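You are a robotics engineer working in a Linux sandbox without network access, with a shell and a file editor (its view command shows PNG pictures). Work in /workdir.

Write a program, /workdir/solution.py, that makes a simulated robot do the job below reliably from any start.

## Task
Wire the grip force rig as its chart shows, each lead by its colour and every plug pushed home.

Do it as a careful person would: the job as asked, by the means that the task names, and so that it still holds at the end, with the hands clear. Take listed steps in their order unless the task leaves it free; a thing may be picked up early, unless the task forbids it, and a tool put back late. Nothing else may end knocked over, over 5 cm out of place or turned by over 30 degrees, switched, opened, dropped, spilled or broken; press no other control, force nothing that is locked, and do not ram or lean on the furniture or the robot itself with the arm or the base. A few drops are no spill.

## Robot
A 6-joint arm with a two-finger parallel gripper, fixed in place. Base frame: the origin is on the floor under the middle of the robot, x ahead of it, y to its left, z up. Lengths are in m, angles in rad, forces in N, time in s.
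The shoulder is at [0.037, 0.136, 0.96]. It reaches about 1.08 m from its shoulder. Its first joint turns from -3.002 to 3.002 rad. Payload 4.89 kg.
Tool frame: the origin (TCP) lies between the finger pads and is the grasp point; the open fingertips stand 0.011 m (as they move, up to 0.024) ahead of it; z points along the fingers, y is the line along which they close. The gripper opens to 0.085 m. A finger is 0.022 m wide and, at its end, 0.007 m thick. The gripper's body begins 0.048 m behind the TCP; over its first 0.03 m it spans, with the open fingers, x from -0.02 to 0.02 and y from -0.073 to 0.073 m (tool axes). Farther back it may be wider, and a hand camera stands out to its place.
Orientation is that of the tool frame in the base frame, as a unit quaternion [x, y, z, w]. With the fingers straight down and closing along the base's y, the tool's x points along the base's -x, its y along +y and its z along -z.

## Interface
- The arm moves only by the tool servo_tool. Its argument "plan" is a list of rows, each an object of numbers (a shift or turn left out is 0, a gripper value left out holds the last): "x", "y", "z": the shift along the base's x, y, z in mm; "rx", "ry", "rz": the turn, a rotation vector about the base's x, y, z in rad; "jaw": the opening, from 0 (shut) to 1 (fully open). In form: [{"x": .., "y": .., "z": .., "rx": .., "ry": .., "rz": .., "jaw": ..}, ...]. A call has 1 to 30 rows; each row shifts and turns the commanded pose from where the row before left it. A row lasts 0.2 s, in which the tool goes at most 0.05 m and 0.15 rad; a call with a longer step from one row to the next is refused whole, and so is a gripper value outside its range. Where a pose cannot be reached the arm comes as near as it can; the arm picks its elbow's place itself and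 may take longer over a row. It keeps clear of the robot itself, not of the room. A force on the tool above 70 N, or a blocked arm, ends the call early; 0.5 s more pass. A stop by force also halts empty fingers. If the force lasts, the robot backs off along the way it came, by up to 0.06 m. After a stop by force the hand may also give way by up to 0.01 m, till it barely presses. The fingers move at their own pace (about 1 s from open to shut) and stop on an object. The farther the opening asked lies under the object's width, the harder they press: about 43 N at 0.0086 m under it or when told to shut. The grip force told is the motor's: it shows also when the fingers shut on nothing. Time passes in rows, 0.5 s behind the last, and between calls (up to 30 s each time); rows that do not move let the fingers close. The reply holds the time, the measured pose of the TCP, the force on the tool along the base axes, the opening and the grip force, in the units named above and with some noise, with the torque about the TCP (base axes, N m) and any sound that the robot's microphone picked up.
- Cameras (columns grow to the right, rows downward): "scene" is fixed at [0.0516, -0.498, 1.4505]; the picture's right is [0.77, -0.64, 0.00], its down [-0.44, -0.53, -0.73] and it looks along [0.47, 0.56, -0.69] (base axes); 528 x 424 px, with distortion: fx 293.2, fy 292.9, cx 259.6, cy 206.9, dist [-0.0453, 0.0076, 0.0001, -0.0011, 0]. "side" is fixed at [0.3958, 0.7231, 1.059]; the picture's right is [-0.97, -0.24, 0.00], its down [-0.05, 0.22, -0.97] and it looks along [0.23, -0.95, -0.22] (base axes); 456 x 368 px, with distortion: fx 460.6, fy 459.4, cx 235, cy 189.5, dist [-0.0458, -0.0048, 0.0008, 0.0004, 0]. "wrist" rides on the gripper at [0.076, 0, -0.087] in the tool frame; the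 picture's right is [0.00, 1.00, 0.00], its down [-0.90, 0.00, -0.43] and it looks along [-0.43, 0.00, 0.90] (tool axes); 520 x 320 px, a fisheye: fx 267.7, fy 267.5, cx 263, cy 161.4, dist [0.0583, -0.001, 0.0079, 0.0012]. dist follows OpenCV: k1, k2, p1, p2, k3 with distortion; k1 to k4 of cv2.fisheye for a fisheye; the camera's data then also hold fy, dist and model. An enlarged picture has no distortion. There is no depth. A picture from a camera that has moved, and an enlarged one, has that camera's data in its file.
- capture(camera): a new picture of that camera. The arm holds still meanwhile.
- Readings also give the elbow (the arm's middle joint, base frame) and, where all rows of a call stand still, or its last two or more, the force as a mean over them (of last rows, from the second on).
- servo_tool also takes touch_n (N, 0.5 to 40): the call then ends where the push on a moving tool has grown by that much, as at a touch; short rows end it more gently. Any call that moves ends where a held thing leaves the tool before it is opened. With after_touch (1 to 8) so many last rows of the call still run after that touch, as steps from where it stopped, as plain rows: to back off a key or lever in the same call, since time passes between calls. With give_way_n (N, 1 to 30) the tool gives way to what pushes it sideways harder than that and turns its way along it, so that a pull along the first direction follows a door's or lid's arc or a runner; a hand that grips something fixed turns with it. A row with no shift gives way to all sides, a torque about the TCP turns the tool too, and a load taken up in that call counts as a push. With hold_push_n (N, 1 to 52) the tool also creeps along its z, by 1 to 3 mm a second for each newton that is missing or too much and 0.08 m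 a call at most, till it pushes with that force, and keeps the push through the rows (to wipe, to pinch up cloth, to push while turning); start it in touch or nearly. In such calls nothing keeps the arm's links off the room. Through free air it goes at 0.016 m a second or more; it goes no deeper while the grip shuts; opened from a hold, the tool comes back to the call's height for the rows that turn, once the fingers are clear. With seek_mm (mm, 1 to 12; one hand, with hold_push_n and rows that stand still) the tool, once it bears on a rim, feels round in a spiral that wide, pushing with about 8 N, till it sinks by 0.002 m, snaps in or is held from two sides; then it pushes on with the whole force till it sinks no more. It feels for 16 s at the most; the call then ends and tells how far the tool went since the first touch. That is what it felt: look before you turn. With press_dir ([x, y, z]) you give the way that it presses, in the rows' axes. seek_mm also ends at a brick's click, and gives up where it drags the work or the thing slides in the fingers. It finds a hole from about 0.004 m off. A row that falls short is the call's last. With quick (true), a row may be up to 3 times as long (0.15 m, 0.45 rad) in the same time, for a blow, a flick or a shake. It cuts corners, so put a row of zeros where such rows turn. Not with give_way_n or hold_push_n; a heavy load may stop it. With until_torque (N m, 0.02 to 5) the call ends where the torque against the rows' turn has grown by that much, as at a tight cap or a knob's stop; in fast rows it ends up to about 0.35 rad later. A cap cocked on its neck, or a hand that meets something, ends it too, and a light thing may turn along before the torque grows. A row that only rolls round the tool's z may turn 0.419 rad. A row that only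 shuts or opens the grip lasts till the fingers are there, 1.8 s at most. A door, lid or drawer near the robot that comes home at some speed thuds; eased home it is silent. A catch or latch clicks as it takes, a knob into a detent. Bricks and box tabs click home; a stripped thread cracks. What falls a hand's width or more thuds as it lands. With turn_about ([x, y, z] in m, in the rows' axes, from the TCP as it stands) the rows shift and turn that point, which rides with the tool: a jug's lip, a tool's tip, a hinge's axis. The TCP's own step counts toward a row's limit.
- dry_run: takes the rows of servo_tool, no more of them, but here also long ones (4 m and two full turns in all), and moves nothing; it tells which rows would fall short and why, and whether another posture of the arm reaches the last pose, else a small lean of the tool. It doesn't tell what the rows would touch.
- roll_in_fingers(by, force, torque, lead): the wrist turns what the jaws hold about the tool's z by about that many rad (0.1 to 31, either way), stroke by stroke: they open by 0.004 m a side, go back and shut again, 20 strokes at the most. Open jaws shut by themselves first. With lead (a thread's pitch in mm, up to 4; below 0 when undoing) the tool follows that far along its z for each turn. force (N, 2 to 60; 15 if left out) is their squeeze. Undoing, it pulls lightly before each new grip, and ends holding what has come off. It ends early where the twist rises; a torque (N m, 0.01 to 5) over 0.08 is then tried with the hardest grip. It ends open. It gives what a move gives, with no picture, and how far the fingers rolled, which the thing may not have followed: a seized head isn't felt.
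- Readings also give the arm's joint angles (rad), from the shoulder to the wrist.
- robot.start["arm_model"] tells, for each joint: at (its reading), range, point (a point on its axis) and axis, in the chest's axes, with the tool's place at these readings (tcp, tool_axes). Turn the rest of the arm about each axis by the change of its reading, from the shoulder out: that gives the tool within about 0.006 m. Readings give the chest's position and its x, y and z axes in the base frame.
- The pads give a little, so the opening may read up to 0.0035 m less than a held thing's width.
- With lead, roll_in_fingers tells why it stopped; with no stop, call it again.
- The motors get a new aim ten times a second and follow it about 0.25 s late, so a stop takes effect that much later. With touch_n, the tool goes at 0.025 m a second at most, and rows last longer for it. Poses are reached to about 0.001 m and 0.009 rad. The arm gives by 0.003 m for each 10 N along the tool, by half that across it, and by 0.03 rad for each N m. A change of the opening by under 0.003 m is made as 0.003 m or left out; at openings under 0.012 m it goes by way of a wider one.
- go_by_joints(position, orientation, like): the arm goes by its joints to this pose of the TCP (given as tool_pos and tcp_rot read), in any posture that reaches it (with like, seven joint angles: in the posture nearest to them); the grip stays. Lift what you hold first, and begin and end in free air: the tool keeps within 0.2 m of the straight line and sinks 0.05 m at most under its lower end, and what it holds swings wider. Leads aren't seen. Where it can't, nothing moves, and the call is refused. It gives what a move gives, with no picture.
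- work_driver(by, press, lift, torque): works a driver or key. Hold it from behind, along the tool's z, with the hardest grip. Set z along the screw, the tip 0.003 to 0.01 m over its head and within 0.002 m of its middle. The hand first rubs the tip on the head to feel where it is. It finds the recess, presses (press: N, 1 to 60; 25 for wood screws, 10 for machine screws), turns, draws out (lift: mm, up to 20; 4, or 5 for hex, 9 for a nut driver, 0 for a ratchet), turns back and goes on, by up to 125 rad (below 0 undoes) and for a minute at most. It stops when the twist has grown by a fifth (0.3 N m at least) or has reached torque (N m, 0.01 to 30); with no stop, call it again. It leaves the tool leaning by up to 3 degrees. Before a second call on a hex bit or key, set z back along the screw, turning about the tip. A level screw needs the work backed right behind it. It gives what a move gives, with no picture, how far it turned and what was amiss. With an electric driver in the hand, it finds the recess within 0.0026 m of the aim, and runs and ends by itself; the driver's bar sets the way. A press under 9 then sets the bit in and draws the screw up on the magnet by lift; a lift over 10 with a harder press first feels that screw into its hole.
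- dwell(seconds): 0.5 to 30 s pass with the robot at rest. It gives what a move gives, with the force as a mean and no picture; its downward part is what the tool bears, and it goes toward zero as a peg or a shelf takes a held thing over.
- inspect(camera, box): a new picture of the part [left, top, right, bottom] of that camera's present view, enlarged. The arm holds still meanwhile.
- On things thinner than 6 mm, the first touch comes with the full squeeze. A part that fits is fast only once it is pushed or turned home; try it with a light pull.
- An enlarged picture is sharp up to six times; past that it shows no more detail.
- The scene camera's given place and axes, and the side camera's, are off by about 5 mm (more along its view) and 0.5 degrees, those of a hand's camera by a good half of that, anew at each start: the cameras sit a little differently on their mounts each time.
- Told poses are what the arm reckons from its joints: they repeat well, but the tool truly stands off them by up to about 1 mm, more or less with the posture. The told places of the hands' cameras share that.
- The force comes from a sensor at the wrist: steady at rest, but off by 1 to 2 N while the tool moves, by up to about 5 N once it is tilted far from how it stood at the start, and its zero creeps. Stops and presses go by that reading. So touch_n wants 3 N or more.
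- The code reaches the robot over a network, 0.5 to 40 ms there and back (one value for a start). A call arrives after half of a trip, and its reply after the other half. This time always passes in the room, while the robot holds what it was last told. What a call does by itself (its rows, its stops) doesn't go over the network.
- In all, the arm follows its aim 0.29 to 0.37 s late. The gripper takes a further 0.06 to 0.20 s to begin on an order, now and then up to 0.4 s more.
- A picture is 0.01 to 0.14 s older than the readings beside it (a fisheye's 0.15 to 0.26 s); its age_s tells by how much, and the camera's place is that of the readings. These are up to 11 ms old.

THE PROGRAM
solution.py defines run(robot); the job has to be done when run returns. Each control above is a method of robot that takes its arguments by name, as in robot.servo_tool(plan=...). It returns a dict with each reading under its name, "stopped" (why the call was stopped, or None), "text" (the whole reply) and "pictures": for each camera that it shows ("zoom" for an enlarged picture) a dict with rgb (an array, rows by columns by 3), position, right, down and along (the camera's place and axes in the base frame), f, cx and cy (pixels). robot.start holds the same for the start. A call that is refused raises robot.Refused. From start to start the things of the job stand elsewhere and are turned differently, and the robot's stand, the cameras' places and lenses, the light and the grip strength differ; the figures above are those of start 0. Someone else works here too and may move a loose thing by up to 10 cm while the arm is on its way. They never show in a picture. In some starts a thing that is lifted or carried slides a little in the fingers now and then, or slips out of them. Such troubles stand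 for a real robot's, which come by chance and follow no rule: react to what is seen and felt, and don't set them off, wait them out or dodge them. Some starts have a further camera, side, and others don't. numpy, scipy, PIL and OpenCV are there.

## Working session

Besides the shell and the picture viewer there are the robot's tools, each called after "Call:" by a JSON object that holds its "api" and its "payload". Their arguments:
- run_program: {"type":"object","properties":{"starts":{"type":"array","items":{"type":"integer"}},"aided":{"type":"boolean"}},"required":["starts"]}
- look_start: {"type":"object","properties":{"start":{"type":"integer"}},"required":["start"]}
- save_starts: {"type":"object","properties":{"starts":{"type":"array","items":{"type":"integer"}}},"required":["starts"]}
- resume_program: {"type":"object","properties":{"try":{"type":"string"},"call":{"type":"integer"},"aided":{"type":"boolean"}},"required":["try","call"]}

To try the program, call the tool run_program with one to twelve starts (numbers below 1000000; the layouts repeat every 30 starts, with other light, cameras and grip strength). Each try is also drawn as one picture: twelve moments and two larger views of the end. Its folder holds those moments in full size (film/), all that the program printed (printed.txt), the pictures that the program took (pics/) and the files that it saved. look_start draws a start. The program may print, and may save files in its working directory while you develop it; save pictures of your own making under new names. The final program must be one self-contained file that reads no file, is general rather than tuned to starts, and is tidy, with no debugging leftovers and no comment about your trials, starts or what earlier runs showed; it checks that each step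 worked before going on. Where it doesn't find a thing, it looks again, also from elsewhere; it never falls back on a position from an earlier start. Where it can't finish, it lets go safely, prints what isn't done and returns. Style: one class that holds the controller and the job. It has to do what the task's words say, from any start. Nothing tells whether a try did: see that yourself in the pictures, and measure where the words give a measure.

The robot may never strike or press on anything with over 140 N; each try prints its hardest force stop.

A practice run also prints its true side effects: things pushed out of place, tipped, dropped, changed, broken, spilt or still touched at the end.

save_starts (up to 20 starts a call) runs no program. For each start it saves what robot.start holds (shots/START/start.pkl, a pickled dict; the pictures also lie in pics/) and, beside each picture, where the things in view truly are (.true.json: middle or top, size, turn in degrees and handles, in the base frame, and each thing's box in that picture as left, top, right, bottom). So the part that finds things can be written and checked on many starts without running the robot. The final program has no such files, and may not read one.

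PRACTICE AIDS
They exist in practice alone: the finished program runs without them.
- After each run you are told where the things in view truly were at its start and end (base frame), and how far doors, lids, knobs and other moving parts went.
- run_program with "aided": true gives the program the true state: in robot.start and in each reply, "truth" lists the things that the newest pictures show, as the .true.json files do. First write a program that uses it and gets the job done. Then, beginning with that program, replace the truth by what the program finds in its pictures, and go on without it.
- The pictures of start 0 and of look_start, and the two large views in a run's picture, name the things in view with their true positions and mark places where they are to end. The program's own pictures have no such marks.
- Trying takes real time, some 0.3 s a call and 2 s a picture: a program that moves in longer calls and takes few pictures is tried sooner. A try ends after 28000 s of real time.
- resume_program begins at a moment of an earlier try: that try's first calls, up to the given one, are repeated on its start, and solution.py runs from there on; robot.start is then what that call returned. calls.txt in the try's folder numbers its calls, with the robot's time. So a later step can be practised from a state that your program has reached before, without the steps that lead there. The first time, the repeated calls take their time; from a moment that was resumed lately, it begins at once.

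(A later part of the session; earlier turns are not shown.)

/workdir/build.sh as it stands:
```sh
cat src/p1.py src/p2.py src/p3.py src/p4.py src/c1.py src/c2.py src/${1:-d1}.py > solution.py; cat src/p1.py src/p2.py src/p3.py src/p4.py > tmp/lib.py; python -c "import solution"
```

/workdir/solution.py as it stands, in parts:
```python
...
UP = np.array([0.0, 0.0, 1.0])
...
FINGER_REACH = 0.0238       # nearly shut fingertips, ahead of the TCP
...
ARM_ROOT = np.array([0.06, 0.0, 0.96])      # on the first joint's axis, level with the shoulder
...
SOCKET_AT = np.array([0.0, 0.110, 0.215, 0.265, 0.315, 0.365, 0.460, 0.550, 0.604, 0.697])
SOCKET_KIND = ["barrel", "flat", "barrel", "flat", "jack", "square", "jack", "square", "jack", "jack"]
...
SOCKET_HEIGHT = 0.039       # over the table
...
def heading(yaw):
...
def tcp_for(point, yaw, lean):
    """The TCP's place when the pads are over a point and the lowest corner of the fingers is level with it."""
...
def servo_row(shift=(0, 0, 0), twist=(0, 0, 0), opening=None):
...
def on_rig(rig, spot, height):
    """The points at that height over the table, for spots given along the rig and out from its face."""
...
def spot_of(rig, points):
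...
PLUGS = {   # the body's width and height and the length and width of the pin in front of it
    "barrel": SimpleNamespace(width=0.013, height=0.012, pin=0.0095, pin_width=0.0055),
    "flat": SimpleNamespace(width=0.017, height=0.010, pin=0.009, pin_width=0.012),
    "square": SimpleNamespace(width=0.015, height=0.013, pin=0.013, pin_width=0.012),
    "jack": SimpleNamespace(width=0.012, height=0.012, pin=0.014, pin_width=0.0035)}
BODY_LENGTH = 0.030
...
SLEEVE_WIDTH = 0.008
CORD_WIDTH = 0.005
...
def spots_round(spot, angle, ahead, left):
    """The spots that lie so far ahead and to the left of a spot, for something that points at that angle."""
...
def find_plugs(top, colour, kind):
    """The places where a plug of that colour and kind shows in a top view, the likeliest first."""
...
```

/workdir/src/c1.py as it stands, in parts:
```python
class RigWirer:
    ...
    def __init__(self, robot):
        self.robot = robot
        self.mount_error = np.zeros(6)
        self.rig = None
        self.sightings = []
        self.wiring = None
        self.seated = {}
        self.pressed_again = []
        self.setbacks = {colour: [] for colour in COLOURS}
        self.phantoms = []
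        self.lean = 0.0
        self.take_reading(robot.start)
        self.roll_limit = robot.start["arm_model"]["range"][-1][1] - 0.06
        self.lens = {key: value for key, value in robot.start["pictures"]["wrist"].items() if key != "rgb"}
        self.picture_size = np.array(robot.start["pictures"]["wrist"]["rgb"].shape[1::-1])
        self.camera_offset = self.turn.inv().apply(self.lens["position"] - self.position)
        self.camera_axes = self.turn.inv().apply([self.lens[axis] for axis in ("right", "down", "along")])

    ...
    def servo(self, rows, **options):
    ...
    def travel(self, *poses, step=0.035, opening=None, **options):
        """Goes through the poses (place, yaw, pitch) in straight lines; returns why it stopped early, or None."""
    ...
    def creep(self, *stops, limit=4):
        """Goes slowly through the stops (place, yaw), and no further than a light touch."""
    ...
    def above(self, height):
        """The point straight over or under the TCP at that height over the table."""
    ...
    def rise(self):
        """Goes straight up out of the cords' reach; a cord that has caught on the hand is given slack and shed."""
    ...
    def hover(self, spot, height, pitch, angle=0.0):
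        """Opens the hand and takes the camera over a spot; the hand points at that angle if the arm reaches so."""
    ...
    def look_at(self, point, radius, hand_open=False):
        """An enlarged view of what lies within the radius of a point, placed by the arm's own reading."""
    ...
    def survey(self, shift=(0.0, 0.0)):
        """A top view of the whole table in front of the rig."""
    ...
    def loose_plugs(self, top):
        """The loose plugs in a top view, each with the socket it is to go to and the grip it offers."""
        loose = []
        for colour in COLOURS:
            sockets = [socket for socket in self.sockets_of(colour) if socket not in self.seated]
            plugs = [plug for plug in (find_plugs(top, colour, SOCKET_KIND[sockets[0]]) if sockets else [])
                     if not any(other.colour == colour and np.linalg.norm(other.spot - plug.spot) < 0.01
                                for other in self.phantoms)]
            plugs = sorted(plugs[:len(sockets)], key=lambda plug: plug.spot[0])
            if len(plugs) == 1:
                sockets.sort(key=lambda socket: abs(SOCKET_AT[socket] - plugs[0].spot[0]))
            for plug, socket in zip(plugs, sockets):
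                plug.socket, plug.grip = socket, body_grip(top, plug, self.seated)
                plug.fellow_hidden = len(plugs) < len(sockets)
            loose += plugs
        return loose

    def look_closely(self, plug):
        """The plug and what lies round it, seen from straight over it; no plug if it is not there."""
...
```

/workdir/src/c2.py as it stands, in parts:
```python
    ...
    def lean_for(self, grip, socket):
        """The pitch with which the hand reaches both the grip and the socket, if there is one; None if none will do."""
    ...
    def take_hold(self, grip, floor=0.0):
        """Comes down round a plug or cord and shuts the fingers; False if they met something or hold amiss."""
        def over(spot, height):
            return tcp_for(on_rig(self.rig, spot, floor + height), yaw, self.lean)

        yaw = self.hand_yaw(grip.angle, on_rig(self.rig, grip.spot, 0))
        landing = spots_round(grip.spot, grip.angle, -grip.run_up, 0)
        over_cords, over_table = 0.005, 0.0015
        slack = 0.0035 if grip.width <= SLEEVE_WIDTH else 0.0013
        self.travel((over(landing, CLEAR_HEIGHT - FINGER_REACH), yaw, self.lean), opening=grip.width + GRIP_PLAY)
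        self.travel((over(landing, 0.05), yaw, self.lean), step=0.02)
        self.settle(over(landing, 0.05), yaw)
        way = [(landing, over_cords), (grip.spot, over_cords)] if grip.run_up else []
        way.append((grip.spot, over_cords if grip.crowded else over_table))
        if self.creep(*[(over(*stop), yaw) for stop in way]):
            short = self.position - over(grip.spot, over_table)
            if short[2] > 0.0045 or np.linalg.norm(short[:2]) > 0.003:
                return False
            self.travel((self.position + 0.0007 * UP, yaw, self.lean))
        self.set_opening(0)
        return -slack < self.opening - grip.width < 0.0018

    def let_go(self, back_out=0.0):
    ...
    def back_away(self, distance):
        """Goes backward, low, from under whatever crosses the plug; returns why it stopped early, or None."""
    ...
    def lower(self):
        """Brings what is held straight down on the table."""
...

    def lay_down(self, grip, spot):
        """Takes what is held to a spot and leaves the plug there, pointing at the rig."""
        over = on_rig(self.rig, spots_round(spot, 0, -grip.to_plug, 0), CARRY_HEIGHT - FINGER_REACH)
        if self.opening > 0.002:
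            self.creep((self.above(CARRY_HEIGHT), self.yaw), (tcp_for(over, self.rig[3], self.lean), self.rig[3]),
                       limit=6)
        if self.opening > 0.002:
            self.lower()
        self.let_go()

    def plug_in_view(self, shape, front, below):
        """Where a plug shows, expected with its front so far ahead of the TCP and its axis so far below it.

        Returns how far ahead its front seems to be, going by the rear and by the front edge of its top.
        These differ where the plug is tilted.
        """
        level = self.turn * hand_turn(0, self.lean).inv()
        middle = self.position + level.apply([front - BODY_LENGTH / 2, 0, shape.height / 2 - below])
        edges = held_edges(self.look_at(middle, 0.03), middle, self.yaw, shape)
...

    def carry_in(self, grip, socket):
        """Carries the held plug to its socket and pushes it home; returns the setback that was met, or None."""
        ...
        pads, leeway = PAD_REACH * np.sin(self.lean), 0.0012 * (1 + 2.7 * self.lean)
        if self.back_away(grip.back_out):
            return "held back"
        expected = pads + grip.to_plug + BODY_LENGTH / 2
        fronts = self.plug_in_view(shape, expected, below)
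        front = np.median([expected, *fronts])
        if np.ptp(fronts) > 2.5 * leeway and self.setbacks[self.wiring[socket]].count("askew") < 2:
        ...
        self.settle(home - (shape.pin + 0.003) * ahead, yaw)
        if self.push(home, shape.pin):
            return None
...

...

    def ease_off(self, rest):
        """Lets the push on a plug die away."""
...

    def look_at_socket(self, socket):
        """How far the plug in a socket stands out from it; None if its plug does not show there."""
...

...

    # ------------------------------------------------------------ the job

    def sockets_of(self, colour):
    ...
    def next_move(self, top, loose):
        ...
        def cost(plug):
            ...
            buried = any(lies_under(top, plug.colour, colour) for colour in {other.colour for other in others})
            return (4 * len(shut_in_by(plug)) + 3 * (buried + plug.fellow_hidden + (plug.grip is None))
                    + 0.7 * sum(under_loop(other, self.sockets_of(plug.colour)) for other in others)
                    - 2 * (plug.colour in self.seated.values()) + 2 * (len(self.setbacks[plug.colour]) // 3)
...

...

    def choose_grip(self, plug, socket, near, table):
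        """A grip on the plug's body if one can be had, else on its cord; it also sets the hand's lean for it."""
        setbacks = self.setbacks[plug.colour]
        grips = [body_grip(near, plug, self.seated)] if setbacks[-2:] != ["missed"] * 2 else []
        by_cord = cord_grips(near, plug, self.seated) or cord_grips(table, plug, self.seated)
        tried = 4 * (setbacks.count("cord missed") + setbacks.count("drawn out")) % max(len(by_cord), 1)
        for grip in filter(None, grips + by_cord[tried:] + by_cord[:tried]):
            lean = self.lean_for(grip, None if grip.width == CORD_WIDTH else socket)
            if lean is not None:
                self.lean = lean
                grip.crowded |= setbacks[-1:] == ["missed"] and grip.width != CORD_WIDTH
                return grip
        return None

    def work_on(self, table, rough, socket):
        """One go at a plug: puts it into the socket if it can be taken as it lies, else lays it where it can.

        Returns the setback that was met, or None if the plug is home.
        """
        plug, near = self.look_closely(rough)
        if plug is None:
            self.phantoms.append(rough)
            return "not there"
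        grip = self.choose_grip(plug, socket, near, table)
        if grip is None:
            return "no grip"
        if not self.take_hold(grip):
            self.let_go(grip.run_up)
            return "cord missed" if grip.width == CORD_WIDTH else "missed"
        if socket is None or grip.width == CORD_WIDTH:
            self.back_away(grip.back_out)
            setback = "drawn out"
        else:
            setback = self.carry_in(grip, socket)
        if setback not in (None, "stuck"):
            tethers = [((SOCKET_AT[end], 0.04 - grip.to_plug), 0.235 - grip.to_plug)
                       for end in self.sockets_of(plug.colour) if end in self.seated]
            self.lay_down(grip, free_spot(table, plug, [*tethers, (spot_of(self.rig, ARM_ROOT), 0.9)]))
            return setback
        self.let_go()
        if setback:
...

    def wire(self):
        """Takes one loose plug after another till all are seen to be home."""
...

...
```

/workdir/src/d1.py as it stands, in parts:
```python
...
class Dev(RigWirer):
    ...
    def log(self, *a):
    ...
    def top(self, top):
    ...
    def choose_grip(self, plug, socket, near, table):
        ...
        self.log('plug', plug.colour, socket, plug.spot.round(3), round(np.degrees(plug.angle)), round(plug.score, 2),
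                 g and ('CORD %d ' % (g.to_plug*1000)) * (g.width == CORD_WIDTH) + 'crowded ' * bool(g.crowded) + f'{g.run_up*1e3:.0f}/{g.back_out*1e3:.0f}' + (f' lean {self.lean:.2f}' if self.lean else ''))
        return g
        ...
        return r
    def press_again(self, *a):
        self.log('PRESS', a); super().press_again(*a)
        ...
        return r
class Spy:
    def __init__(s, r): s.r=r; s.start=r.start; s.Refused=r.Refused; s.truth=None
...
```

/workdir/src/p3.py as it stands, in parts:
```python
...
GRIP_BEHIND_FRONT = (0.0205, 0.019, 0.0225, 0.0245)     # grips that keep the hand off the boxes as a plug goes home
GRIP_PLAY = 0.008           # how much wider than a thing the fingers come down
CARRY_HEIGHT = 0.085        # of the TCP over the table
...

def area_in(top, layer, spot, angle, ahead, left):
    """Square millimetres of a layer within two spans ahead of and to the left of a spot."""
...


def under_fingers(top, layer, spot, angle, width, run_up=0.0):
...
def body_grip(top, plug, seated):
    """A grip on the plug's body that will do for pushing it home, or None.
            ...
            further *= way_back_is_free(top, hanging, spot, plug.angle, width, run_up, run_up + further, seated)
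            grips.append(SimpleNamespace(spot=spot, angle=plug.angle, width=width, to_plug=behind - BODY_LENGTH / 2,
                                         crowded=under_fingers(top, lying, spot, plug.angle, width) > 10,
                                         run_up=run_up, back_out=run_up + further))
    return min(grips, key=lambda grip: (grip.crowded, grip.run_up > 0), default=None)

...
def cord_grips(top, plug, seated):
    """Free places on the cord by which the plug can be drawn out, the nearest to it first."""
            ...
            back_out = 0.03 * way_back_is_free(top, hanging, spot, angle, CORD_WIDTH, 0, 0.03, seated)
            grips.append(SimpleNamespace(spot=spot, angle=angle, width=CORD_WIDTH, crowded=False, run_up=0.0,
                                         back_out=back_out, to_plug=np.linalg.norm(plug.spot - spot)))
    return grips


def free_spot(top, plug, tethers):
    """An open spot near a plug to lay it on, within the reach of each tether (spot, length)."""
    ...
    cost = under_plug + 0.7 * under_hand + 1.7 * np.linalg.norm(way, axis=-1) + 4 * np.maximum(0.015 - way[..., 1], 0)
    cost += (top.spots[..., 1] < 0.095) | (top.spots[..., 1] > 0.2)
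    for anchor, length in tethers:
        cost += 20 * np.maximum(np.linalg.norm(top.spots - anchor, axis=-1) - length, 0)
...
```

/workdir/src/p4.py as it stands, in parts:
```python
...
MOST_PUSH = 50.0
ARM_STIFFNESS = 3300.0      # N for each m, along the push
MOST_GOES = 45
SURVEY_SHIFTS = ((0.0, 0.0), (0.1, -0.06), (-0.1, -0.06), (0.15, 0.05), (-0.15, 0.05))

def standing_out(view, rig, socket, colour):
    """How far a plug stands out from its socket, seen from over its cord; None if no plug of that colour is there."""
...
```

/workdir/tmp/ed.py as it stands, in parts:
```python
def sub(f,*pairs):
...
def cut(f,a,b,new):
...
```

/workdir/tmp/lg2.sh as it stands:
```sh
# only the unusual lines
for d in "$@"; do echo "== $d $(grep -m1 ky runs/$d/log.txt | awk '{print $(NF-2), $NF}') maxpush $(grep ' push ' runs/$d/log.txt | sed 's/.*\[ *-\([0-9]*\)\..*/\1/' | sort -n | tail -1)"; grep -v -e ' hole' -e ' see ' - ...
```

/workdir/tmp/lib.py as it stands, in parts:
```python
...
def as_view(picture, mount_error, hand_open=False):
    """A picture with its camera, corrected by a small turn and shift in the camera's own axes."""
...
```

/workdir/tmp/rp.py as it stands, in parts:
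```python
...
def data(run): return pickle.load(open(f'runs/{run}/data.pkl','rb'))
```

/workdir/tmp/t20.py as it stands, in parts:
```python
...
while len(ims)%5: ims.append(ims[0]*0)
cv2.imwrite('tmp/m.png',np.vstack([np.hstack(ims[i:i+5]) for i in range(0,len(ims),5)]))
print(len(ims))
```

```bash
cd /workdir && cp -r src old/src016 && cat > tmp/e30.py <<'E'
from ed import *
# grips
sub('src/p3.py',
'''def area_in(top''','''def grip_at(spot, angle, to_plug, shape=None, crowded=False, run_up=0.0, back_out=0.0):
    """A grip on a plug of that shape, or else on its cord, so far from the plug's middle."""
    width, height = (shape.width, shape.height) if shape else (CORD_WIDTH, 0.0027)
    return SimpleNamespace(spot=spot, angle=angle, to_plug=to_plug, by_cord=shape is None, width=width, height=height,
                           crowded=crowded, run_up=run_up, back_out=back_out)


def area_in(top''',
'''            grips.append(SimpleNamespace(spot=spot, angle=plug.angle, width=width, to_plug=behind - BODY_LENGTH / 2,
                                         crowded=under_fingers(top, lying, spot, plug.angle, width) > 10,
                                         run_up=run_up, back_out=run_up + further))
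''','''            crowded = under_fingers(top, lying, spot, plug.angle, width) > 10
            grips.append(grip_at(spot, plug.angle, behind - BODY_LENGTH / 2, PLUGS[plug.kind], crowded, run_up,
                                 run_up + further))
''',
'''            grips.append(SimpleNamespace(spot=spot, angle=angle, width=CORD_WIDTH, crowded=False, run_up=0.0,
                                         back_out=back_out, to_plug=np.linalg.norm(plug.spot - spot)))
''','''            grips.append(grip_at(spot, angle, np.linalg.norm(plug.spot - spot), back_out=back_out))
''',
'''def free_spot(top''','''def past_fellow(plug, along):
    """How far a place along the rig is toward or past the lead's other plug, where the cord would cross itself."""
    return 0.0 if plug.fellow_at is None else np.maximum(0.07 - plug.side * (along - plug.fellow_at), 0)


def free_spot(top''',
'''    cost += (top.spots[..., 1] < 0.095) | (top.spots[..., 1] > 0.2)
''','''    cost += 10 * past_fellow(plug, top.spots[..., 0]) + ((top.spots[..., 1] < 0.095) | (top.spots[..., 1] > 0.2))
''')
sub('src/p4.py','''MOST_GOES = 45
''','''MOST_GOES = 60
RIGHTING_ROLL = {"on its side": 1.15, "on its edge": 0.6}
''')
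sub('src/c1.py','''        self.pressed_again = []
''','',
'''            sockets = [socket for socket in self.sockets_of(colour) if socket not in self.seated]
''','''            ends = self.sockets_of(colour)
            sockets = [socket for socket in ends if socket not in self.seated]
''',
'''                plug.socket, plug.grip = socket, body_grip(top, plug, self.seated)
                plug.fellow_hidden = len(plugs) < len(sockets)
''','''                fellows = [other.spot[0] for other in plugs if other is not plug]
                fellows += [SOCKET_AT[end] for end in ends if end in self.seated]
                plug.socket, plug.side = socket, -1 if socket == ends[0] else 1
                plug.grip, plug.fellow_at = body_grip(top, plug, self.seated), fellows[0] if fellows else None
''')
sub('src/c2.py',
'''        slack = 0.0035 if grip.width <= SLEEVE_WIDTH else 0.0013
''','',
'''way.append((grip.spot, over_cords if grip.crowded else over_table))''',
'''way.append((grip.spot, min(over_cords, grip.height - 0.0063) if grip.crowded else over_table))''',
'''        return -slack < self.opening - grip.width < 0.0018
''','''        return grip.height - 0.0012 < self.opening < grip.width + 0.0019
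''',
'''            lean = self.lean_for(grip, None if grip.width == CORD_WIDTH else socket)
''','''            lean = self.lean_for(grip, None if grip.by_cord else socket)
''',
'''and grip.width != CORD_WIDTH
''','''and not grip.by_cord
''',
'''+ 3 * (buried + plug.fellow_hidden + (plug.grip is None))
''','''+ 3 * (buried + (plug.fellow_at is None) + (plug.grip is None))
                    + 30 * past_fellow(plug, SOCKET_AT[plug.socket])
''')
cut('src/c2.py','    def lay_down(','    def plug_in_view','''    def lay_down(self, grip, spot, roll=0.0):
        """Takes what is held to a spot and leaves the plug there, pointing at the rig and rolled by so much."""
        over = on_rig(self.rig, spots_round(spot, 0, -grip.to_plug, 0), CARRY_HEIGHT - FINGER_REACH)
        if self.opening > 0.001:
            self.creep((self.above(CARRY_HEIGHT), self.yaw), (tcp_for(over, self.rig[3], self.lean), self.rig[3]),
                       limit=6)
        if self.opening > 0.001 and roll:
            self.topple(roll)
        elif self.opening > 0.001:
            self.lower()
        self.let_go()

    def topple(self, roll):
        """Rolls the hand about the held cord, so that the plug comes down on another side, and slips off the cord."""
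        self.servo([servo_row(twist=roll / 10 * heading(self.yaw))] * 10 + [servo_row()] * 2)
        self.servo([servo_row((self.above(0.024) - self.position) / 12)] * 12, touch_n=4)
        self.servo([servo_row(0.005 * UP)] + [servo_row()] * 2)
        self.set_opening(CORD_WIDTH + GRIP_PLAY)
        self.servo([servo_row(-0.005 * self.turn.apply(UP))] * 6 + [servo_row(0.005 * UP)] * 8, touch_n=7)

''')
sub('src/c2.py','''        if self.back_away(grip.back_out):
            return "held back"
''','''        if self.back_away(grip.back_out):
            return "held back"
        if kind in ("flat", "square") and not -0.0008 < self.opening - shape.width < 0.00055:
            return "on its side" if self.opening < shape.width else "on its edge"
''')
cut('src/c2.py','        if self.push(home, shape.pin):','    def ease_off','''        return None if self.push(home, shape.pin) else "would not go in"

    def push(self, home, pin):
        """Pushes the held plug on till it stops, feeling for the hole if the pin meets the rim.

        True if it snapped in; else it is drawn out again.
        """
        ahead = heading(self.rig[3])
        self.servo([servo_row()] * 3)
        rest, snapped, sought, gap = self.force, False, False, np.inf
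        self.servo([servo_row(0.002 * ahead)] * 8, touch_n=5)
        for _ in range(30):
            snapped |= "snap" in self.reading["text"]
            self.servo([servo_row(0.002 * ahead)] + [servo_row()] * 2)
            last_gap, gap, push = gap, (home - self.position) @ ahead, (rest - self.force) @ ahead
            stalled = last_gap - gap < 0.0004
            if push > MOST_PUSH or gap < -0.007 or (snapped and (stalled or push > 25)):
                break
            if stalled and gap > 0.004 and push > (28 if sought else 12):
                if sought:
                    break
                sought, gap = True, np.inf
                self.ease_off(rest)
                self.servo([servo_row()] * 2, hold_push_n=12, seek_mm=4, press_dir=ahead.tolist())
        snapped |= "snap" in self.reading["text"]
        self.ease_off(rest)
        if not snapped:
            way_out = pin + 0.012 - (home - self.position) @ ahead
            self.travel((self.position - way_out * ahead, self.yaw, self.lean), step=0.003)
        return snapped

''')
cut('src/c2.py','    def look_at_socket','    # ------------------------------------------------------------ the job','''    def see_home(self, socket):
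        """Whether its plug is seen to be home in a socket; one that stands out from it is pressed in first."""
        for _ in range(3):
            self.hover((SOCKET_AT[socket], 0.09), 0.24, 0.0)
            view = self.look_at(on_rig(self.rig, (SOCKET_AT[socket], 0.045), SOCKET_HEIGHT), 0.065, hand_open=True)
            standing = standing_out(view, self.rig, socket, self.wiring[socket])
            if standing is None or standing < 0.003:
                return standing is not None
            self.press_again(socket, standing)
        raise RuntimeError(f"a {self.wiring[socket]} plug does not go quite home")

    def press_again(self, socket, standing):
        """Takes a plug that stands out from its socket and pushes it on; if it will not go, lays it on the table."""
        shape, behind, along = PLUGS[SOCKET_KIND[socket]], GRIP_BEHIND_FRONT[0], SOCKET_AT[socket]
        grip = grip_at(np.array([along, standing + behind]), 0.0, behind - BODY_LENGTH / 2, shape)
        self.lean = self.lean_for(grip, socket)
        held = self.take_hold(grip, SOCKET_HEIGHT - shape.height / 2 - 0.002)
        if held and not self.push(self.position + standing * heading(self.rig[3]), shape.pin):
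            self.lay_down(grip, np.array([along, 0.1]))
        else:
            self.let_go()

''')
cut('src/c2.py','    def choose_grip','    def wire(self)','''    def choose_grip(self, plug, socket, near, table):
        """A grip on the plug's body if one can be had, else on its cord; it also sets the hand's lean for it.

        The cord comes first if the plug has to be rolled over, or if its body was missed twice.
        """
        setbacks = self.setbacks[plug.colour]
        by_cord = cord_grips(near, plug, self.seated) or cord_grips(table, plug, self.seated)
        tried = 4 * setbacks.count("cord missed") % max(len(by_cord), 1)
        grips = by_cord[tried:] + by_cord[:tried]
        cord_first = self.roll_for(plug) or setbacks[-2:] == ["missed"] * 2
        grips.insert(len(grips) if cord_first else 0, body_grip(near, plug, self.seated))
        for grip in filter(None, grips):
            lean = self.lean_for(grip, None if grip.by_cord else socket)
            if lean is not None:
                self.lean = lean
                grip.crowded |= setbacks[-1:] == ["missed"] and not grip.by_cord
                return grip
        return None

    def roll_for(self, plug):
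        """How far to roll a plug that did not lie flat when it was last held: one way, and next time the other."""
        setbacks = self.setbacks[plug.colour]
        return RIGHTING_ROLL.get(setbacks[-1], 0.0) * (-1) ** setbacks.count("rolled over") if setbacks else 0.0

    def work_on(self, table, rough, socket):
        """One go at a plug: puts it into the socket if it can be taken as it lies, else lays it where it can.

        Returns the setback that was met, or None if the plug is home.
        """
        plug, near = self.look_closely(rough)
        if plug is None:
            self.phantoms.append(rough)
            return "not there"
        grip = self.choose_grip(plug, socket, near, table)
        if grip is None:
            return "no grip"
        if not self.take_hold(grip):
            self.let_go(grip.run_up)
            return "cord missed" if grip.by_cord else "missed"
        roll = self.roll_for(plug) * grip.by_cord
        if socket is None or grip.by_cord:
            self.back_away(grip.back_out)
            setback = "rolled over" if roll else "drawn out"
        else:
            setback = self.carry_in(grip, socket)
        if setback is None:
            self.let_go()
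            return None
        tethers = [((SOCKET_AT[end], 0.04 - grip.to_plug), 0.235 - grip.to_plug)
                   for end in self.sockets_of(plug.colour) if end in self.seated]
        self.lay_down(grip, free_spot(table, rough, [*tethers, (spot_of(self.rig, ARM_ROOT), 0.9)]), roll)
        return None if setback == "would not go in" and self.see_home(socket) else setback

    def all_home(self):
        """Looks at every socket; a plug that has come out and is found on the table counts as loose again."""
        for socket, colour in sorted(self.seated.items()):
            if not self.see_home(socket):
                if any(self.look_closely(plug)[0] for plug in find_plugs(self.survey(), colour, SOCKET_KIND[socket])):
                    del self.seated[socket]
                    return False
        return True

''')
sub('src/d1.py',"* (g.width == CORD_WIDTH)","* g.by_cord",
"    def press_again(self, *a):","""    def topple(self, roll):
        super().topple(roll); self.log('  TOPPLE', roll, self.low)
    def set_opening(self, o):
        self.low = round(self.position[2] - self.above(0)[2], 4), self.force.round(); super().set_opening(o)
    def press_again(self, *a):""")
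E
python tmp/e30.py && sh build.sh && grep -n "SLEEVE_WIDTH" solution.py
cat > src/d2.py <<'E'
E
python - <<'E'
s=open('/workdir/src/d1.py').read()
s=s.replace('''class Spy:''','''class Dev2(Dev):
    done = set()
    def loose_plugs(self, top):
        L = [p for p in super().loose_plugs(top) if p.colour in ('grey', 'blue')]
        if sum(c in ('grey', 'blue') for c in self.seated.values()) == 4: raise RuntimeError('test over')
        return L
    def choose_grip(self, plug, socket, near, table):
        if plug.colour in self.seated.values() and plug.colour not in self.done:
            self.done.add(plug.colour); self.setbacks[plug.colour].append('on its side')
        return super().choose_grip(plug, socket, near, table)
    def let_go(self, *a):
        super().let_go(*a)
    def push(self, home, pin):
        if 'p' not in self.done or ('q' not in self.done and len(self.seated) == 2):
            self.done.add('q' if 'p' in self.done else 'p')
            ahead = heading(self.rig[3])
            self.servo([servo_row(0.002 * ahead)] * 8, touch_n=5)
            self.log('  SHORT PUSH', (home - self.position) @ ahead, self.force)
            self.set_opening(self.opening + 0.01); self.rise(); self.set_opening(0)
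            return False
        return super().push(home, pin)
class Spy:''').replace('W=Dev(','W=Dev2(')
open('/workdir/src/d2.py','w').write(s)
E
sh build.sh d2
```

```text
311:SLEEVE_WIDTH = 0.008
```

```bash
cd /workdir && sed -i '/^SLEEVE_WIDTH/d' src/p2.py && sh build.sh d2
```

```text
(no output)
```

Call:
{"api": "run_program", "payload": {"starts": [23,17,16,3], "aided": true}}

```text
start 23: the program ran to its end; ended at 611 s after 313 calls; force stops 0; side effects: none; picture: runs/017_start23/film.png
truly, at the start (base frame, m): black lead middle [0.576, 0.287, 0.743]; black plug middle [0.68, 0.287, 0.746], turned -119.0 degrees; black plug middle [0.632, 0.199, 0.746], turned -119.0 degrees; grey lead middle [0.641, 0.071, 0.743]; grey plug middle [0.728, 0.128, 0.745], turned -85.0 degrees; grey plug middle [0.737, 0.029, 0.745], turned -85.0 degrees; red lead middle [0.58, -0.065, 0.743]; red plug middle [0.681, -0.034, 0.746], turned -101.0 degrees; red plug middle [0.663, -0.133, 0.746], turned -101.0 degrees; blue lead middle [0.58, -0.185, 0.743]; blue plug middle [0.686, -0.191, 0.746], turned -121.0 degrees; blue plug middle [0.634, -0.276, 0.746], turned -121.0 degrees; yellow lead middle [0.631, -0.443, 0.743]; yellow plug middle [0.72, -0.384, 0.746], turned -84.0 degrees; yellow plug middle [0.73, -0.483, 0.746], turned -84.0 degrees
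truly, at the end (base frame, m): black lead middle [0.576, 0.287, 0.743]; black plug middle [0.68, 0.287, 0.746], turned -119.0 degrees; black plug middle [0.632, 0.199, 0.746], turned -119.0 degrees; grey lead middle [0.664, 0.077, 0.766]; grey plug middle [0.75, 0.155, 0.779], turned -90.0 degrees; grey plug middle [0.749, 0.0, 0.778], turned -91.0 degrees; red lead middle [0.58, -0.065, 0.743]; red plug middle [0.681, -0.034, 0.746], turned -101.0 degrees; red plug middle [0.663, -0.132, 0.746], turned -101.0 degrees; blue lead middle [0.669, -0.192, 0.766]; blue plug middle [0.752, -0.1, 0.778], turned -90.0 degrees; blue plug middle [0.752, -0.285, 0.778], turned -90.0 degrees; yellow lead middle [0.631, -0.443, 0.743]; yellow plug middle [0.72, -0.384, 0.746], turned -84.0 degrees; yellow plug middle [0.73, -0.483, 0.746], turned -84.0 degrees
Not done: test over. Sockets still empty, counted from the left: [1, 3, 5, 7, 9, 10]

start 17: the program ran to its end; ended at 522 s after 264 calls; force stops 0; side effects: none; picture: runs/017_start17/film.png
truly, at the start (base frame, m): black lead middle [0.717, 0.167, 0.743]; black plug middle [0.761, 0.261, 0.746], turned -53.0 degrees; black plug middle [0.821, 0.181, 0.746], turned -53.0 degrees; grey lead middle [0.615, -0.026, 0.743]; grey plug middle [0.709, 0.017, 0.745], turned -94.0 degrees; grey plug middle [0.704, -0.075, 0.745], turned -90.0 degrees; red lead middle [0.728, 0.007, 0.743]; red plug middle [0.833, 0.015, 0.746], turned -113.0 degrees; red plug middle [0.794, -0.076, 0.746], turned -114.0 degrees; blue lead middle [0.638, -0.283, 0.743]; blue plug middle [0.719, -0.209, 0.746], turned -70.0 degrees; blue plug middle [0.734, -0.301, 0.746], turned -69.0 degrees; yellow lead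 middle [0.69, -0.4, 0.743]; yellow plug middle [0.795, -0.389, 0.746], turned -110.0 degrees; yellow plug middle [0.76, -0.478, 0.746], turned -113.0 degrees
truly, at the end (base frame, m): black lead middle [0.715, 0.17, 0.743]; black plug middle [0.761, 0.262, 0.746], turned -57.0 degrees; black plug middle [0.82, 0.181, 0.746], turned -55.0 degrees; grey lead middle [0.734, 0.033, 0.756]; grey plug middle [0.787, 0.121, 0.745], turned -67.0 degrees; grey plug middle [0.85, 0.0, 0.779], turned -90.0 degrees; red lead middle [0.731, 0.013, 0.743]; red plug middle [0.834, 0.015, 0.746], turned -119.0 degrees; red plug middle [0.793, -0.076, 0.746], turned -118.0 degrees; blue lead middle [0.77, -0.194, 0.766]; blue plug middle [0.852, -0.1, 0.778], turned -90.0 degrees; blue plug middle [0.852, -0.285, 0.778], turned -90.0 degrees; yellow lead middle [0.69, -0.4, 0.743]; yellow plug middle [0.795, -0.389, 0.746], turned -110.0 degrees; yellow plug middle [0.76, -0.478, 0.746], turned -113.0 degrees
Not done: test over. Sockets still empty, counted from the left: [1, 3, 5, 7, 9, 10]

start 16: the program ran to its end; ended at 583 s after 295 calls; force stops 0; side effects: none; picture: runs/017_start16/film.png
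truly, at the start (base frame, m): black lead middle [0.631, 0.151, 0.743]; black plug middle [0.726, 0.195, 0.746], turned -94.0 degrees; black plug middle [0.719, 0.095, 0.746], turned -94.0 degrees; grey lead middle [0.71, -0.015, 0.743]; grey plug middle [0.797, 0.042, 0.745], turned -86.0 degrees; grey plug middle [0.805, -0.058, 0.745], turned -85.0 degrees; red lead middle [0.656, -0.143, 0.743]; red plug middle [0.759, -0.116, 0.746], turned -103.0 degrees; red plug middle [0.736, -0.213, 0.746], turned -103.0 degrees; blue lead middle [0.645, -0.295, 0.743]; blue plug middle [0.747, -0.264, 0.746], turned -101.0 degrees; blue plug middle [0.727, -0.362, 0.746], turned -101.0 degrees; yellow lead middle [0.697, -0.559, 0.743]; yellow plug middle [0.776, -0.487, 0.746], turned -76.0 degrees; yellow plug middle [0.8, -0.584, 0.746], turned -76.0 degrees
truly, at the end (base frame, m): black lead middle [0.631, 0.151, 0.743]; black plug middle [0.726, 0.195, 0.746], turned -94.0 degrees; black plug middle [0.719, 0.095, 0.746], turned -94.0 degrees; grey lead middle [0.765, -0.023, 0.764]; grey plug middle [0.85, 0.055, 0.778], turned -90.0 degrees; grey plug middle [0.85, -0.1, 0.778], turned -91.0 degrees; red lead middle [0.656, -0.143, 0.743]; red plug middle [0.759, -0.116, 0.746], turned -103.0 degrees; red plug middle [0.736, -0.213, 0.746], turned -103.0 degrees; blue lead middle [0.77, -0.291, 0.766]; blue plug middle [0.852, -0.2, 0.778], turned -90.0 degrees; blue plug middle [0.852, -0.385, 0.778], turned -91.0 degrees; yellow lead middle [0.697, -0.559, 0.743]; yellow plug middle [0.776, -0.487, 0.746], turned -76.0 degrees; yellow plug middle [0.8, -0.584, 0.746], turned -76.0 degrees
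Not done: test over. Sockets still empty, counted from the left: [1, 3, 5, 7, 9, 10]

start 3: the program ran to its end; ended at 626 s after 317 calls; force stops 0; side effects: none; picture: runs/017_start3/film.png
truly, at the start (base frame, m): black lead middle [0.505, 0.084, 0.743]; black plug middle [0.571, 0.165, 0.746], turned -68.0 degrees; black plug middle [0.609, 0.073, 0.746], turned -68.0 degrees; grey lead middle [0.62, -0.023, 0.743]; grey plug middle [0.709, 0.031, 0.745], turned -88.0 degrees; grey plug middle [0.713, -0.069, 0.745], turned -88.0 degrees; red lead middle [0.618, -0.234, 0.743]; red plug middle [0.676, -0.146, 0.746], turned -61.0 degrees; red plug middle [0.725, -0.234, 0.746], turned -61.0 degrees; blue lead middle [0.582, -0.356, 0.743]; blue plug middle [0.652, -0.287, 0.746], turned -76.0 degrees; blue plug middle [0.691, -0.372, 0.746], turned -75.0 degrees; yellow lead middle [0.626, -0.452, 0.743]; yellow plug middle [0.732, -0.445, 0.746], turned -115.0 degrees; yellow plug middle [0.691, -0.536, 0.746], turned -115.0 degrees
truly, at the end (base frame, m): black lead middle [0.505, 0.084, 0.743]; black plug middle [0.571, 0.165, 0.746], turned -68.0 degrees; black plug middle [0.609, 0.073, 0.746], turned -68.0 degrees; grey lead middle [0.664, -0.022, 0.767]; grey plug middle [0.75, 0.055, 0.778], turned -89.0 degrees; grey plug middle [0.75, -0.1, 0.779], turned -90.0 degrees; red lead middle [0.618, -0.234, 0.743]; red plug middle [0.676, -0.146, 0.746], turned -61.0 degrees; red plug middle [0.725, -0.234, 0.746], turned -62.0 degrees; blue lead middle [0.669, -0.292, 0.767]; blue plug middle [0.752, -0.2, 0.778], turned -90.0 degrees; blue plug middle [0.752, -0.385, 0.778], turned -91.0 degrees; yellow lead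 middle [0.626, -0.452, 0.743]; yellow plug middle [0.733, -0.445, 0.746], turned -115.0 degrees; yellow plug middle [0.691, -0.536, 0.746], turned -114.0 degrees
Not done: test over. Sockets still empty, counted from the left: [1, 3, 5, 7, 9, 10]
```

```bash
cd /workdir; for s in 23 17 16 3; do echo "== $s"; grep -v -e ' hole' -e ky -e '  lay ' runs/017_start$s/log.txt | awk '/ see /{n++; if(n%2==0) next} {print}' | cut -c1-170 | sed 's/stopped in row [0-9]*: the force on the tool changed.*/touch/'; done
```

```text
== 23
78 plug blue 7 [0.54  0.131] -30 0.95 0/0
91   see 20.5 19.3: [20.5 20.7] 0.015 [20.9, -0.2, 18.2, 90]
111   SHORT PUSH 0.009715225285488824 [ 1.  -1.3  0. ]
128 SETBACK would not go in blue [0.54  0.131]
143 plug blue 7 [0.56 0.06] 9 0.94 0/0
156   see 20.5 18.8: [19.3 19.3] 0.0147 [19.0, -0.6, 17.7, 90]
185   push 4.3/2 3.9/8 2.3/10 -0.7/10! -1.2/10 -1.3/17 -1.1/4 -1.1/0 [-17.   0.   2.] -0.004 True
208 plug blue 5 [0.458 0.076] 9 0.93 CORD 39 0/30
242   TOPPLE 1.15 (np.float64(0.0378), array([ 2., -1.,  1.]))
253 SETBACK rolled over blue [0.46  0.077]
268 plug blue 5 [0.439 0.121] 36 0.95 0/0
276   see 20.5 18.2: [20.4 20.5] 0.015 [20.1, -0.3, 17.1, 90]
312   push 7.8/4 5.8/5 5.0/7 4.2/11 3.3/15 0.4/15 -1.2/12! -1.3/19 -1.1/3 -1.1/0 [-19.  -2.   2.] 0.0 True
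336 plug grey 3 [0.236 0.028] 6 0.86 0/0
345   see 20.5 20.2: [21.1 21.2] 0.0168 [21.9, -1.0, 19.6, 90]
362   SHORT PUSH 0.006866592992313775 [ 0.6 -0.3  0.4]
379 PRESS (3, np.float64(0.008400000000000005))
391   hold failed 0.0 -0.057850053799856194 None
402 SETBACK would not go in grey [0.237 0.027]
417 plug grey 3 [0.28  0.039] -9 0.9 0/0
426   see 20.5 20.6: [20.2 20.2] 0.0168 [21.0, -0.2, 20.0, 90]
454   push 6.0/4 5.5/8 4.0/11 2.8/14 -0.5/12! -0.6/13 -0.5/4 -0.5/1 [-14.  -2.   3.] -0.006 True
479 plug grey 1 [0.138 0.036] 15 0.89 CORD 38 0/30
513   TOPPLE 1.15 (np.float64(0.0355), array([ 2., -1.,  1.]))
524 SETBACK rolled over grey [0.139 0.034]
539 plug grey 1 [0.127 0.143] 36 0.92 0/0
552   see 20.5 20.4: [19.9 19.9] 0.0171 [19.6, -0.8, 19.8, 90]
586   push 5.6/2 5.1/7 3.7/9 2.0/13 0.0/11 -1.6/12! -2.0/18 -1.7/3 -1.7/2 [-18.  -3.   3.] -0.004 True
== 17
75 plug blue 7 [0.565 0.132] 21 0.95 0/0
84   see 20.5 18.2: [19.9 19.9] 0.0149 [19.1, 0.5, 18.1, 90]
104   SHORT PUSH 0.006749971945306852 [ 4.  -0.6 -3.2]
121 PRESS (7, np.float64(0.006199999999999997))
144   push 5.3/2 5.0/9 3.0/12 2.9/17 -0.9/14! -1.1/18 -0.9/0 [-18.   2.   2.] -0.002 True
171 plug blue 5 [0.453 0.139] 48 0.95 CORD 38 0/30
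205   TOPPLE 1.15 (np.float64(0.0358), array([-2.,  1.,  0.]))
216 SETBACK rolled over blue [0.455 0.14 ]
231 plug blue 5 [0.475 0.18 ] 42 0.94 0/0
244   see 20.5 18.2: [20.3 20.2] 0.0152 [19.7, 0.5, 18.1, 90]
279   push 3.2/3 2.9/9 1.6/9 -1.0/9! -1.5/13 -1.5/21 -1.4/1 [-21.   2.   2.] -0.002 True
302 plug grey 1 [0.248 0.154] -3 0.91 0/0
315   see 20.5 20.2: [20.7 20.2] 0.017 [18.7, 0.2, 20.6, 89]
337   SHORT PUSH 0.005857046723754474 [ 0.1 -0.1 -0.5]
354 PRESS (1, np.float64(0.0068000000000000005))
365 ENDED stopped in row 2: the held thing left the tool; the commanded pose is now the measured one [0.8379 0.1546 0.7975]
365   hold failed 0.0 -0.05711467402368808 stopped in row 2: the held thing left the tool; the commanded pose is now the measured one
391 plug grey 3 [0.323 0.154] -72 0.91 CORD 113 0/30
400   STOP 4 [0.215 0.191] 0.028 [-1.  0.  4.] 0.0133 touch
425   TOPPLE 1.15 (np.float64(0.0359), array([-2., -0.,  0.]))
436 SETBACK rolled over grey [0.322 0.153]
450 plug grey 3 [0.218 0.121] -18 0.92 crowded 0/0
461   STOP 4 [0.216 0.126] 0.027 [-0. -1.  0.] 0.0245 touch
464   see 20.5 22.8: [20.7 20.2] 0.017 [19.3, -0.1, 23.2, 89]
496   push 5.5/3 5.0/8 3.6/13 2.8/15 2.7/20 -1.5/16! -1.5/20 -1.2/4 -1.2/-0 [-20.   1.   4.] -0.004 True
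== 16
75 plug blue 5 [0.429 0.119] -12 0.93 0/0
88   see 20.5 19.4: [19.2 19. ] 0.0152 [18.5, -0.0, 19.7, 90]
105   SHORT PUSH 0.01016065211813977 [-0.4  0.  -0.1]
122 SETBACK would not go in blue [0.428 0.12 ]
137 plug blue 5 [0.371 0.034] -9 0.95 0/0
150   see 20.5 19.0: [20.3 20.1] 0.0147 [19.1, 0.2, 19.3, 90]
181   push 7.5/3 6.0/5 5.1/8 4.2/12 3.5/15 -0.5/14! -1.0/14 -1.0/21 -0.8/4 -0.8/1 [-21.   1.   3.] -0.002 True
208 plug blue 7 [0.525 0.132] -54 0.93 CORD 38 0/30
240   TOPPLE 1.15 (np.float64(0.0339), array([-2.,  3.,  2.]))
245   STOP 4 [0.521 0.187] 0.095 [ 0.  0. -0.] 0.0232 touch
261 SETBACK rolled over blue [0.523 0.133]
276 plug blue 7 [0.497 0.151] -39 0.95 0/0
290   see 20.5 19.1: [22.1 21.9] 0.0147 [21.7, 0.1, 19.4, 90]
324   push 7.3/1 6.5/5 5.4/7 4.0/12 3.0/14 -0.1/12! -0.9/12 -0.9/19 -0.7/5 -0.7/0 [-19.   2.   3.] 0.002 True
347 plug grey 3 [0.222 0.059] 6 0.92 0/0
360   see 20.5 19.9: [20.8 20.7] 0.0168 [19.4, 0.0, 20.7, 90]
378   SHORT PUSH 0.005022869575191947 [ 2.7 -0.2 -1.3]
395 PRESS (3, np.float64(0.004400000000000001))
421   push 3.9/5 3.8/12 2.8/16 -0.4/16! -1.3/16 -1.8/22 -2.3/26 -2.1/3 -2.0/-0 [-26.  -0.   5.] 0.002 True
448 plug grey 1 [0.125 0.064] 24 0.92 CORD 38 0/30
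477   TOPPLE 1.15 (np.float64(0.0355), array([-2.,  3.,  2.]))
482   STOP 4 [0.189 0.134] 0.089 [ 0. -0.  0.] 0.0232 touch
496 SETBACK rolled over grey [0.126 0.067]
511 plug grey 1 [0.149 0.13 ] 42 0.94 0/0
524   see 20.5 20.2: [21.  20.8] 0.0168 [20.1, -0.0, 21.0, 90]
557   push 5.0/3 4.9/10 4.1/12 0.7/12 0.3/13! -0.8/15 -1.0/23 -0.7/4 -0.6/0 [-23.  -2.   5.] 0.0 True
== 3
78 plug blue 7 [0.537 0.075] 15 0.95 0/0
91   see 20.5 19.2: [20.6 20.7] 0.0149 [19.7, -0.5, 19.0, 90]
104   SHORT PUSH 0.01002400559633041 [ 0.9  0.3 -0.1]
121 SETBACK would not go in blue [0.538 0.074]
136 plug blue 7 [0.553 0.034] 18 0.95 0/0
150   see 20.5 18.7: [22.  21.4] 0.0149 [20.4, 0.2, 18.5, 88]
183   push 6.4/-1 6.0/5 4.7/8 4.0/12 3.1/16 2.9/22 -1.4/19! -1.4/22 -1.3/4 -1.2/0 [-22.   3.   3.] -0.006 True
208 plug blue 5 [0.451 0.112] 27 0.94 CORD 38 0/30
237   TOPPLE 1.15 (np.float64(0.0373), array([-0.,  0.,  1.]))
248 SETBACK rolled over blue [0.451 0.112]
263 plug blue 5 [0.452 0.125] 24 0.95 crowded 0/0
272   see 20.5 22.3: [20.3 20.3] 0.0151 [19.6, -0.4, 22.1, 90]
298   push 4.2/3 3.5/8 1.7/9 -0.3/9! -1.3/13 -1.4/19 -1.1/2 [-19.   1.   3.] -0.002 True
322 plug grey 1 [0.135 0.055] 0 0.91 0/0
335   see 20.5 20.2: [20.7 20.8] 0.0173 [20.3, 0.2, 20.5, 90]
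352   SHORT PUSH 0.006579827656673833 [ 1.9  1.2 -2.2]
369 PRESS (1, np.float64(0.008199999999999999))
382   hold failed 0.0 -0.05789401083907664 None
394 PRESS (1, np.float64(0.007800000000000001))
407   hold failed 0.0 -0.05649401083907657 None
418 SETBACK would not go in grey [0.135 0.054]
434 plug grey 1 [0.107 0.039] -3 0.9 0/0
448   see 20.5 21.2: [21.  21.1] 0.0168 [20.9, 0.0, 21.5, 90]
471   push 7.0/3 5.8/8 5.2/13 3.6/15 3.5/19 0.7/20 -1.1/17! -1.2/26 -0.9/3 [-26.  -0.   6.] -0.0 True
495 plug grey 3 [0.233 0.05 ] -18 0.91 CORD 39 0/30
528   TOPPLE 1.15 (np.float64(0.035), array([1., 0., 0.]))
538 SETBACK rolled over grey [0.232 0.049]
554 plug grey 3 [0.269 0.118] -45 0.89 0/0
567   see 20.5 21.2: [19.6 19.7] 0.0168 [19.7, 0.1, 21.5, 90]
600   push 6.0/3 5.3/7 3.9/11 3.2/13 -0.2/13! -1.3/12 -1.4/19 -1.2/4 -1.1/0 [-19.   1.   3.] -0.002 True
```

```bash
cd /workdir && cat > tmp/t23.py <<'E'
from rp import *
ims=[]
for s in (23,17,16,3):
    for d in data(f'017_start{s}'):
        if 'check' in d:
            k=d['group'][0]; col='grey' if k in (1,3) else 'blue'
            v=as_view(d['check'],d['err'],True)
            r=standing_out(v,d['rig'],k,col)
            im=cv2.resize(d['check']['rgb'][...,::-1],(300,300),interpolation=cv2.INTER_AREA).copy()
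            cv2.putText(im,f"s{s} {k} {r if r is None else round(r*1000,1)}",(4,18),0,.6,(0,0,255),2); ims.append(im)
while len(ims)%5: ims.append(ims[0]*0)
cv2.imwrite('tmp/m.png',np.vstack([np.hstack(ims[i:i+5]) for i in range(0,len(ims),5)]))
E
python tmp/t23.py
```

```text
(no output)
```

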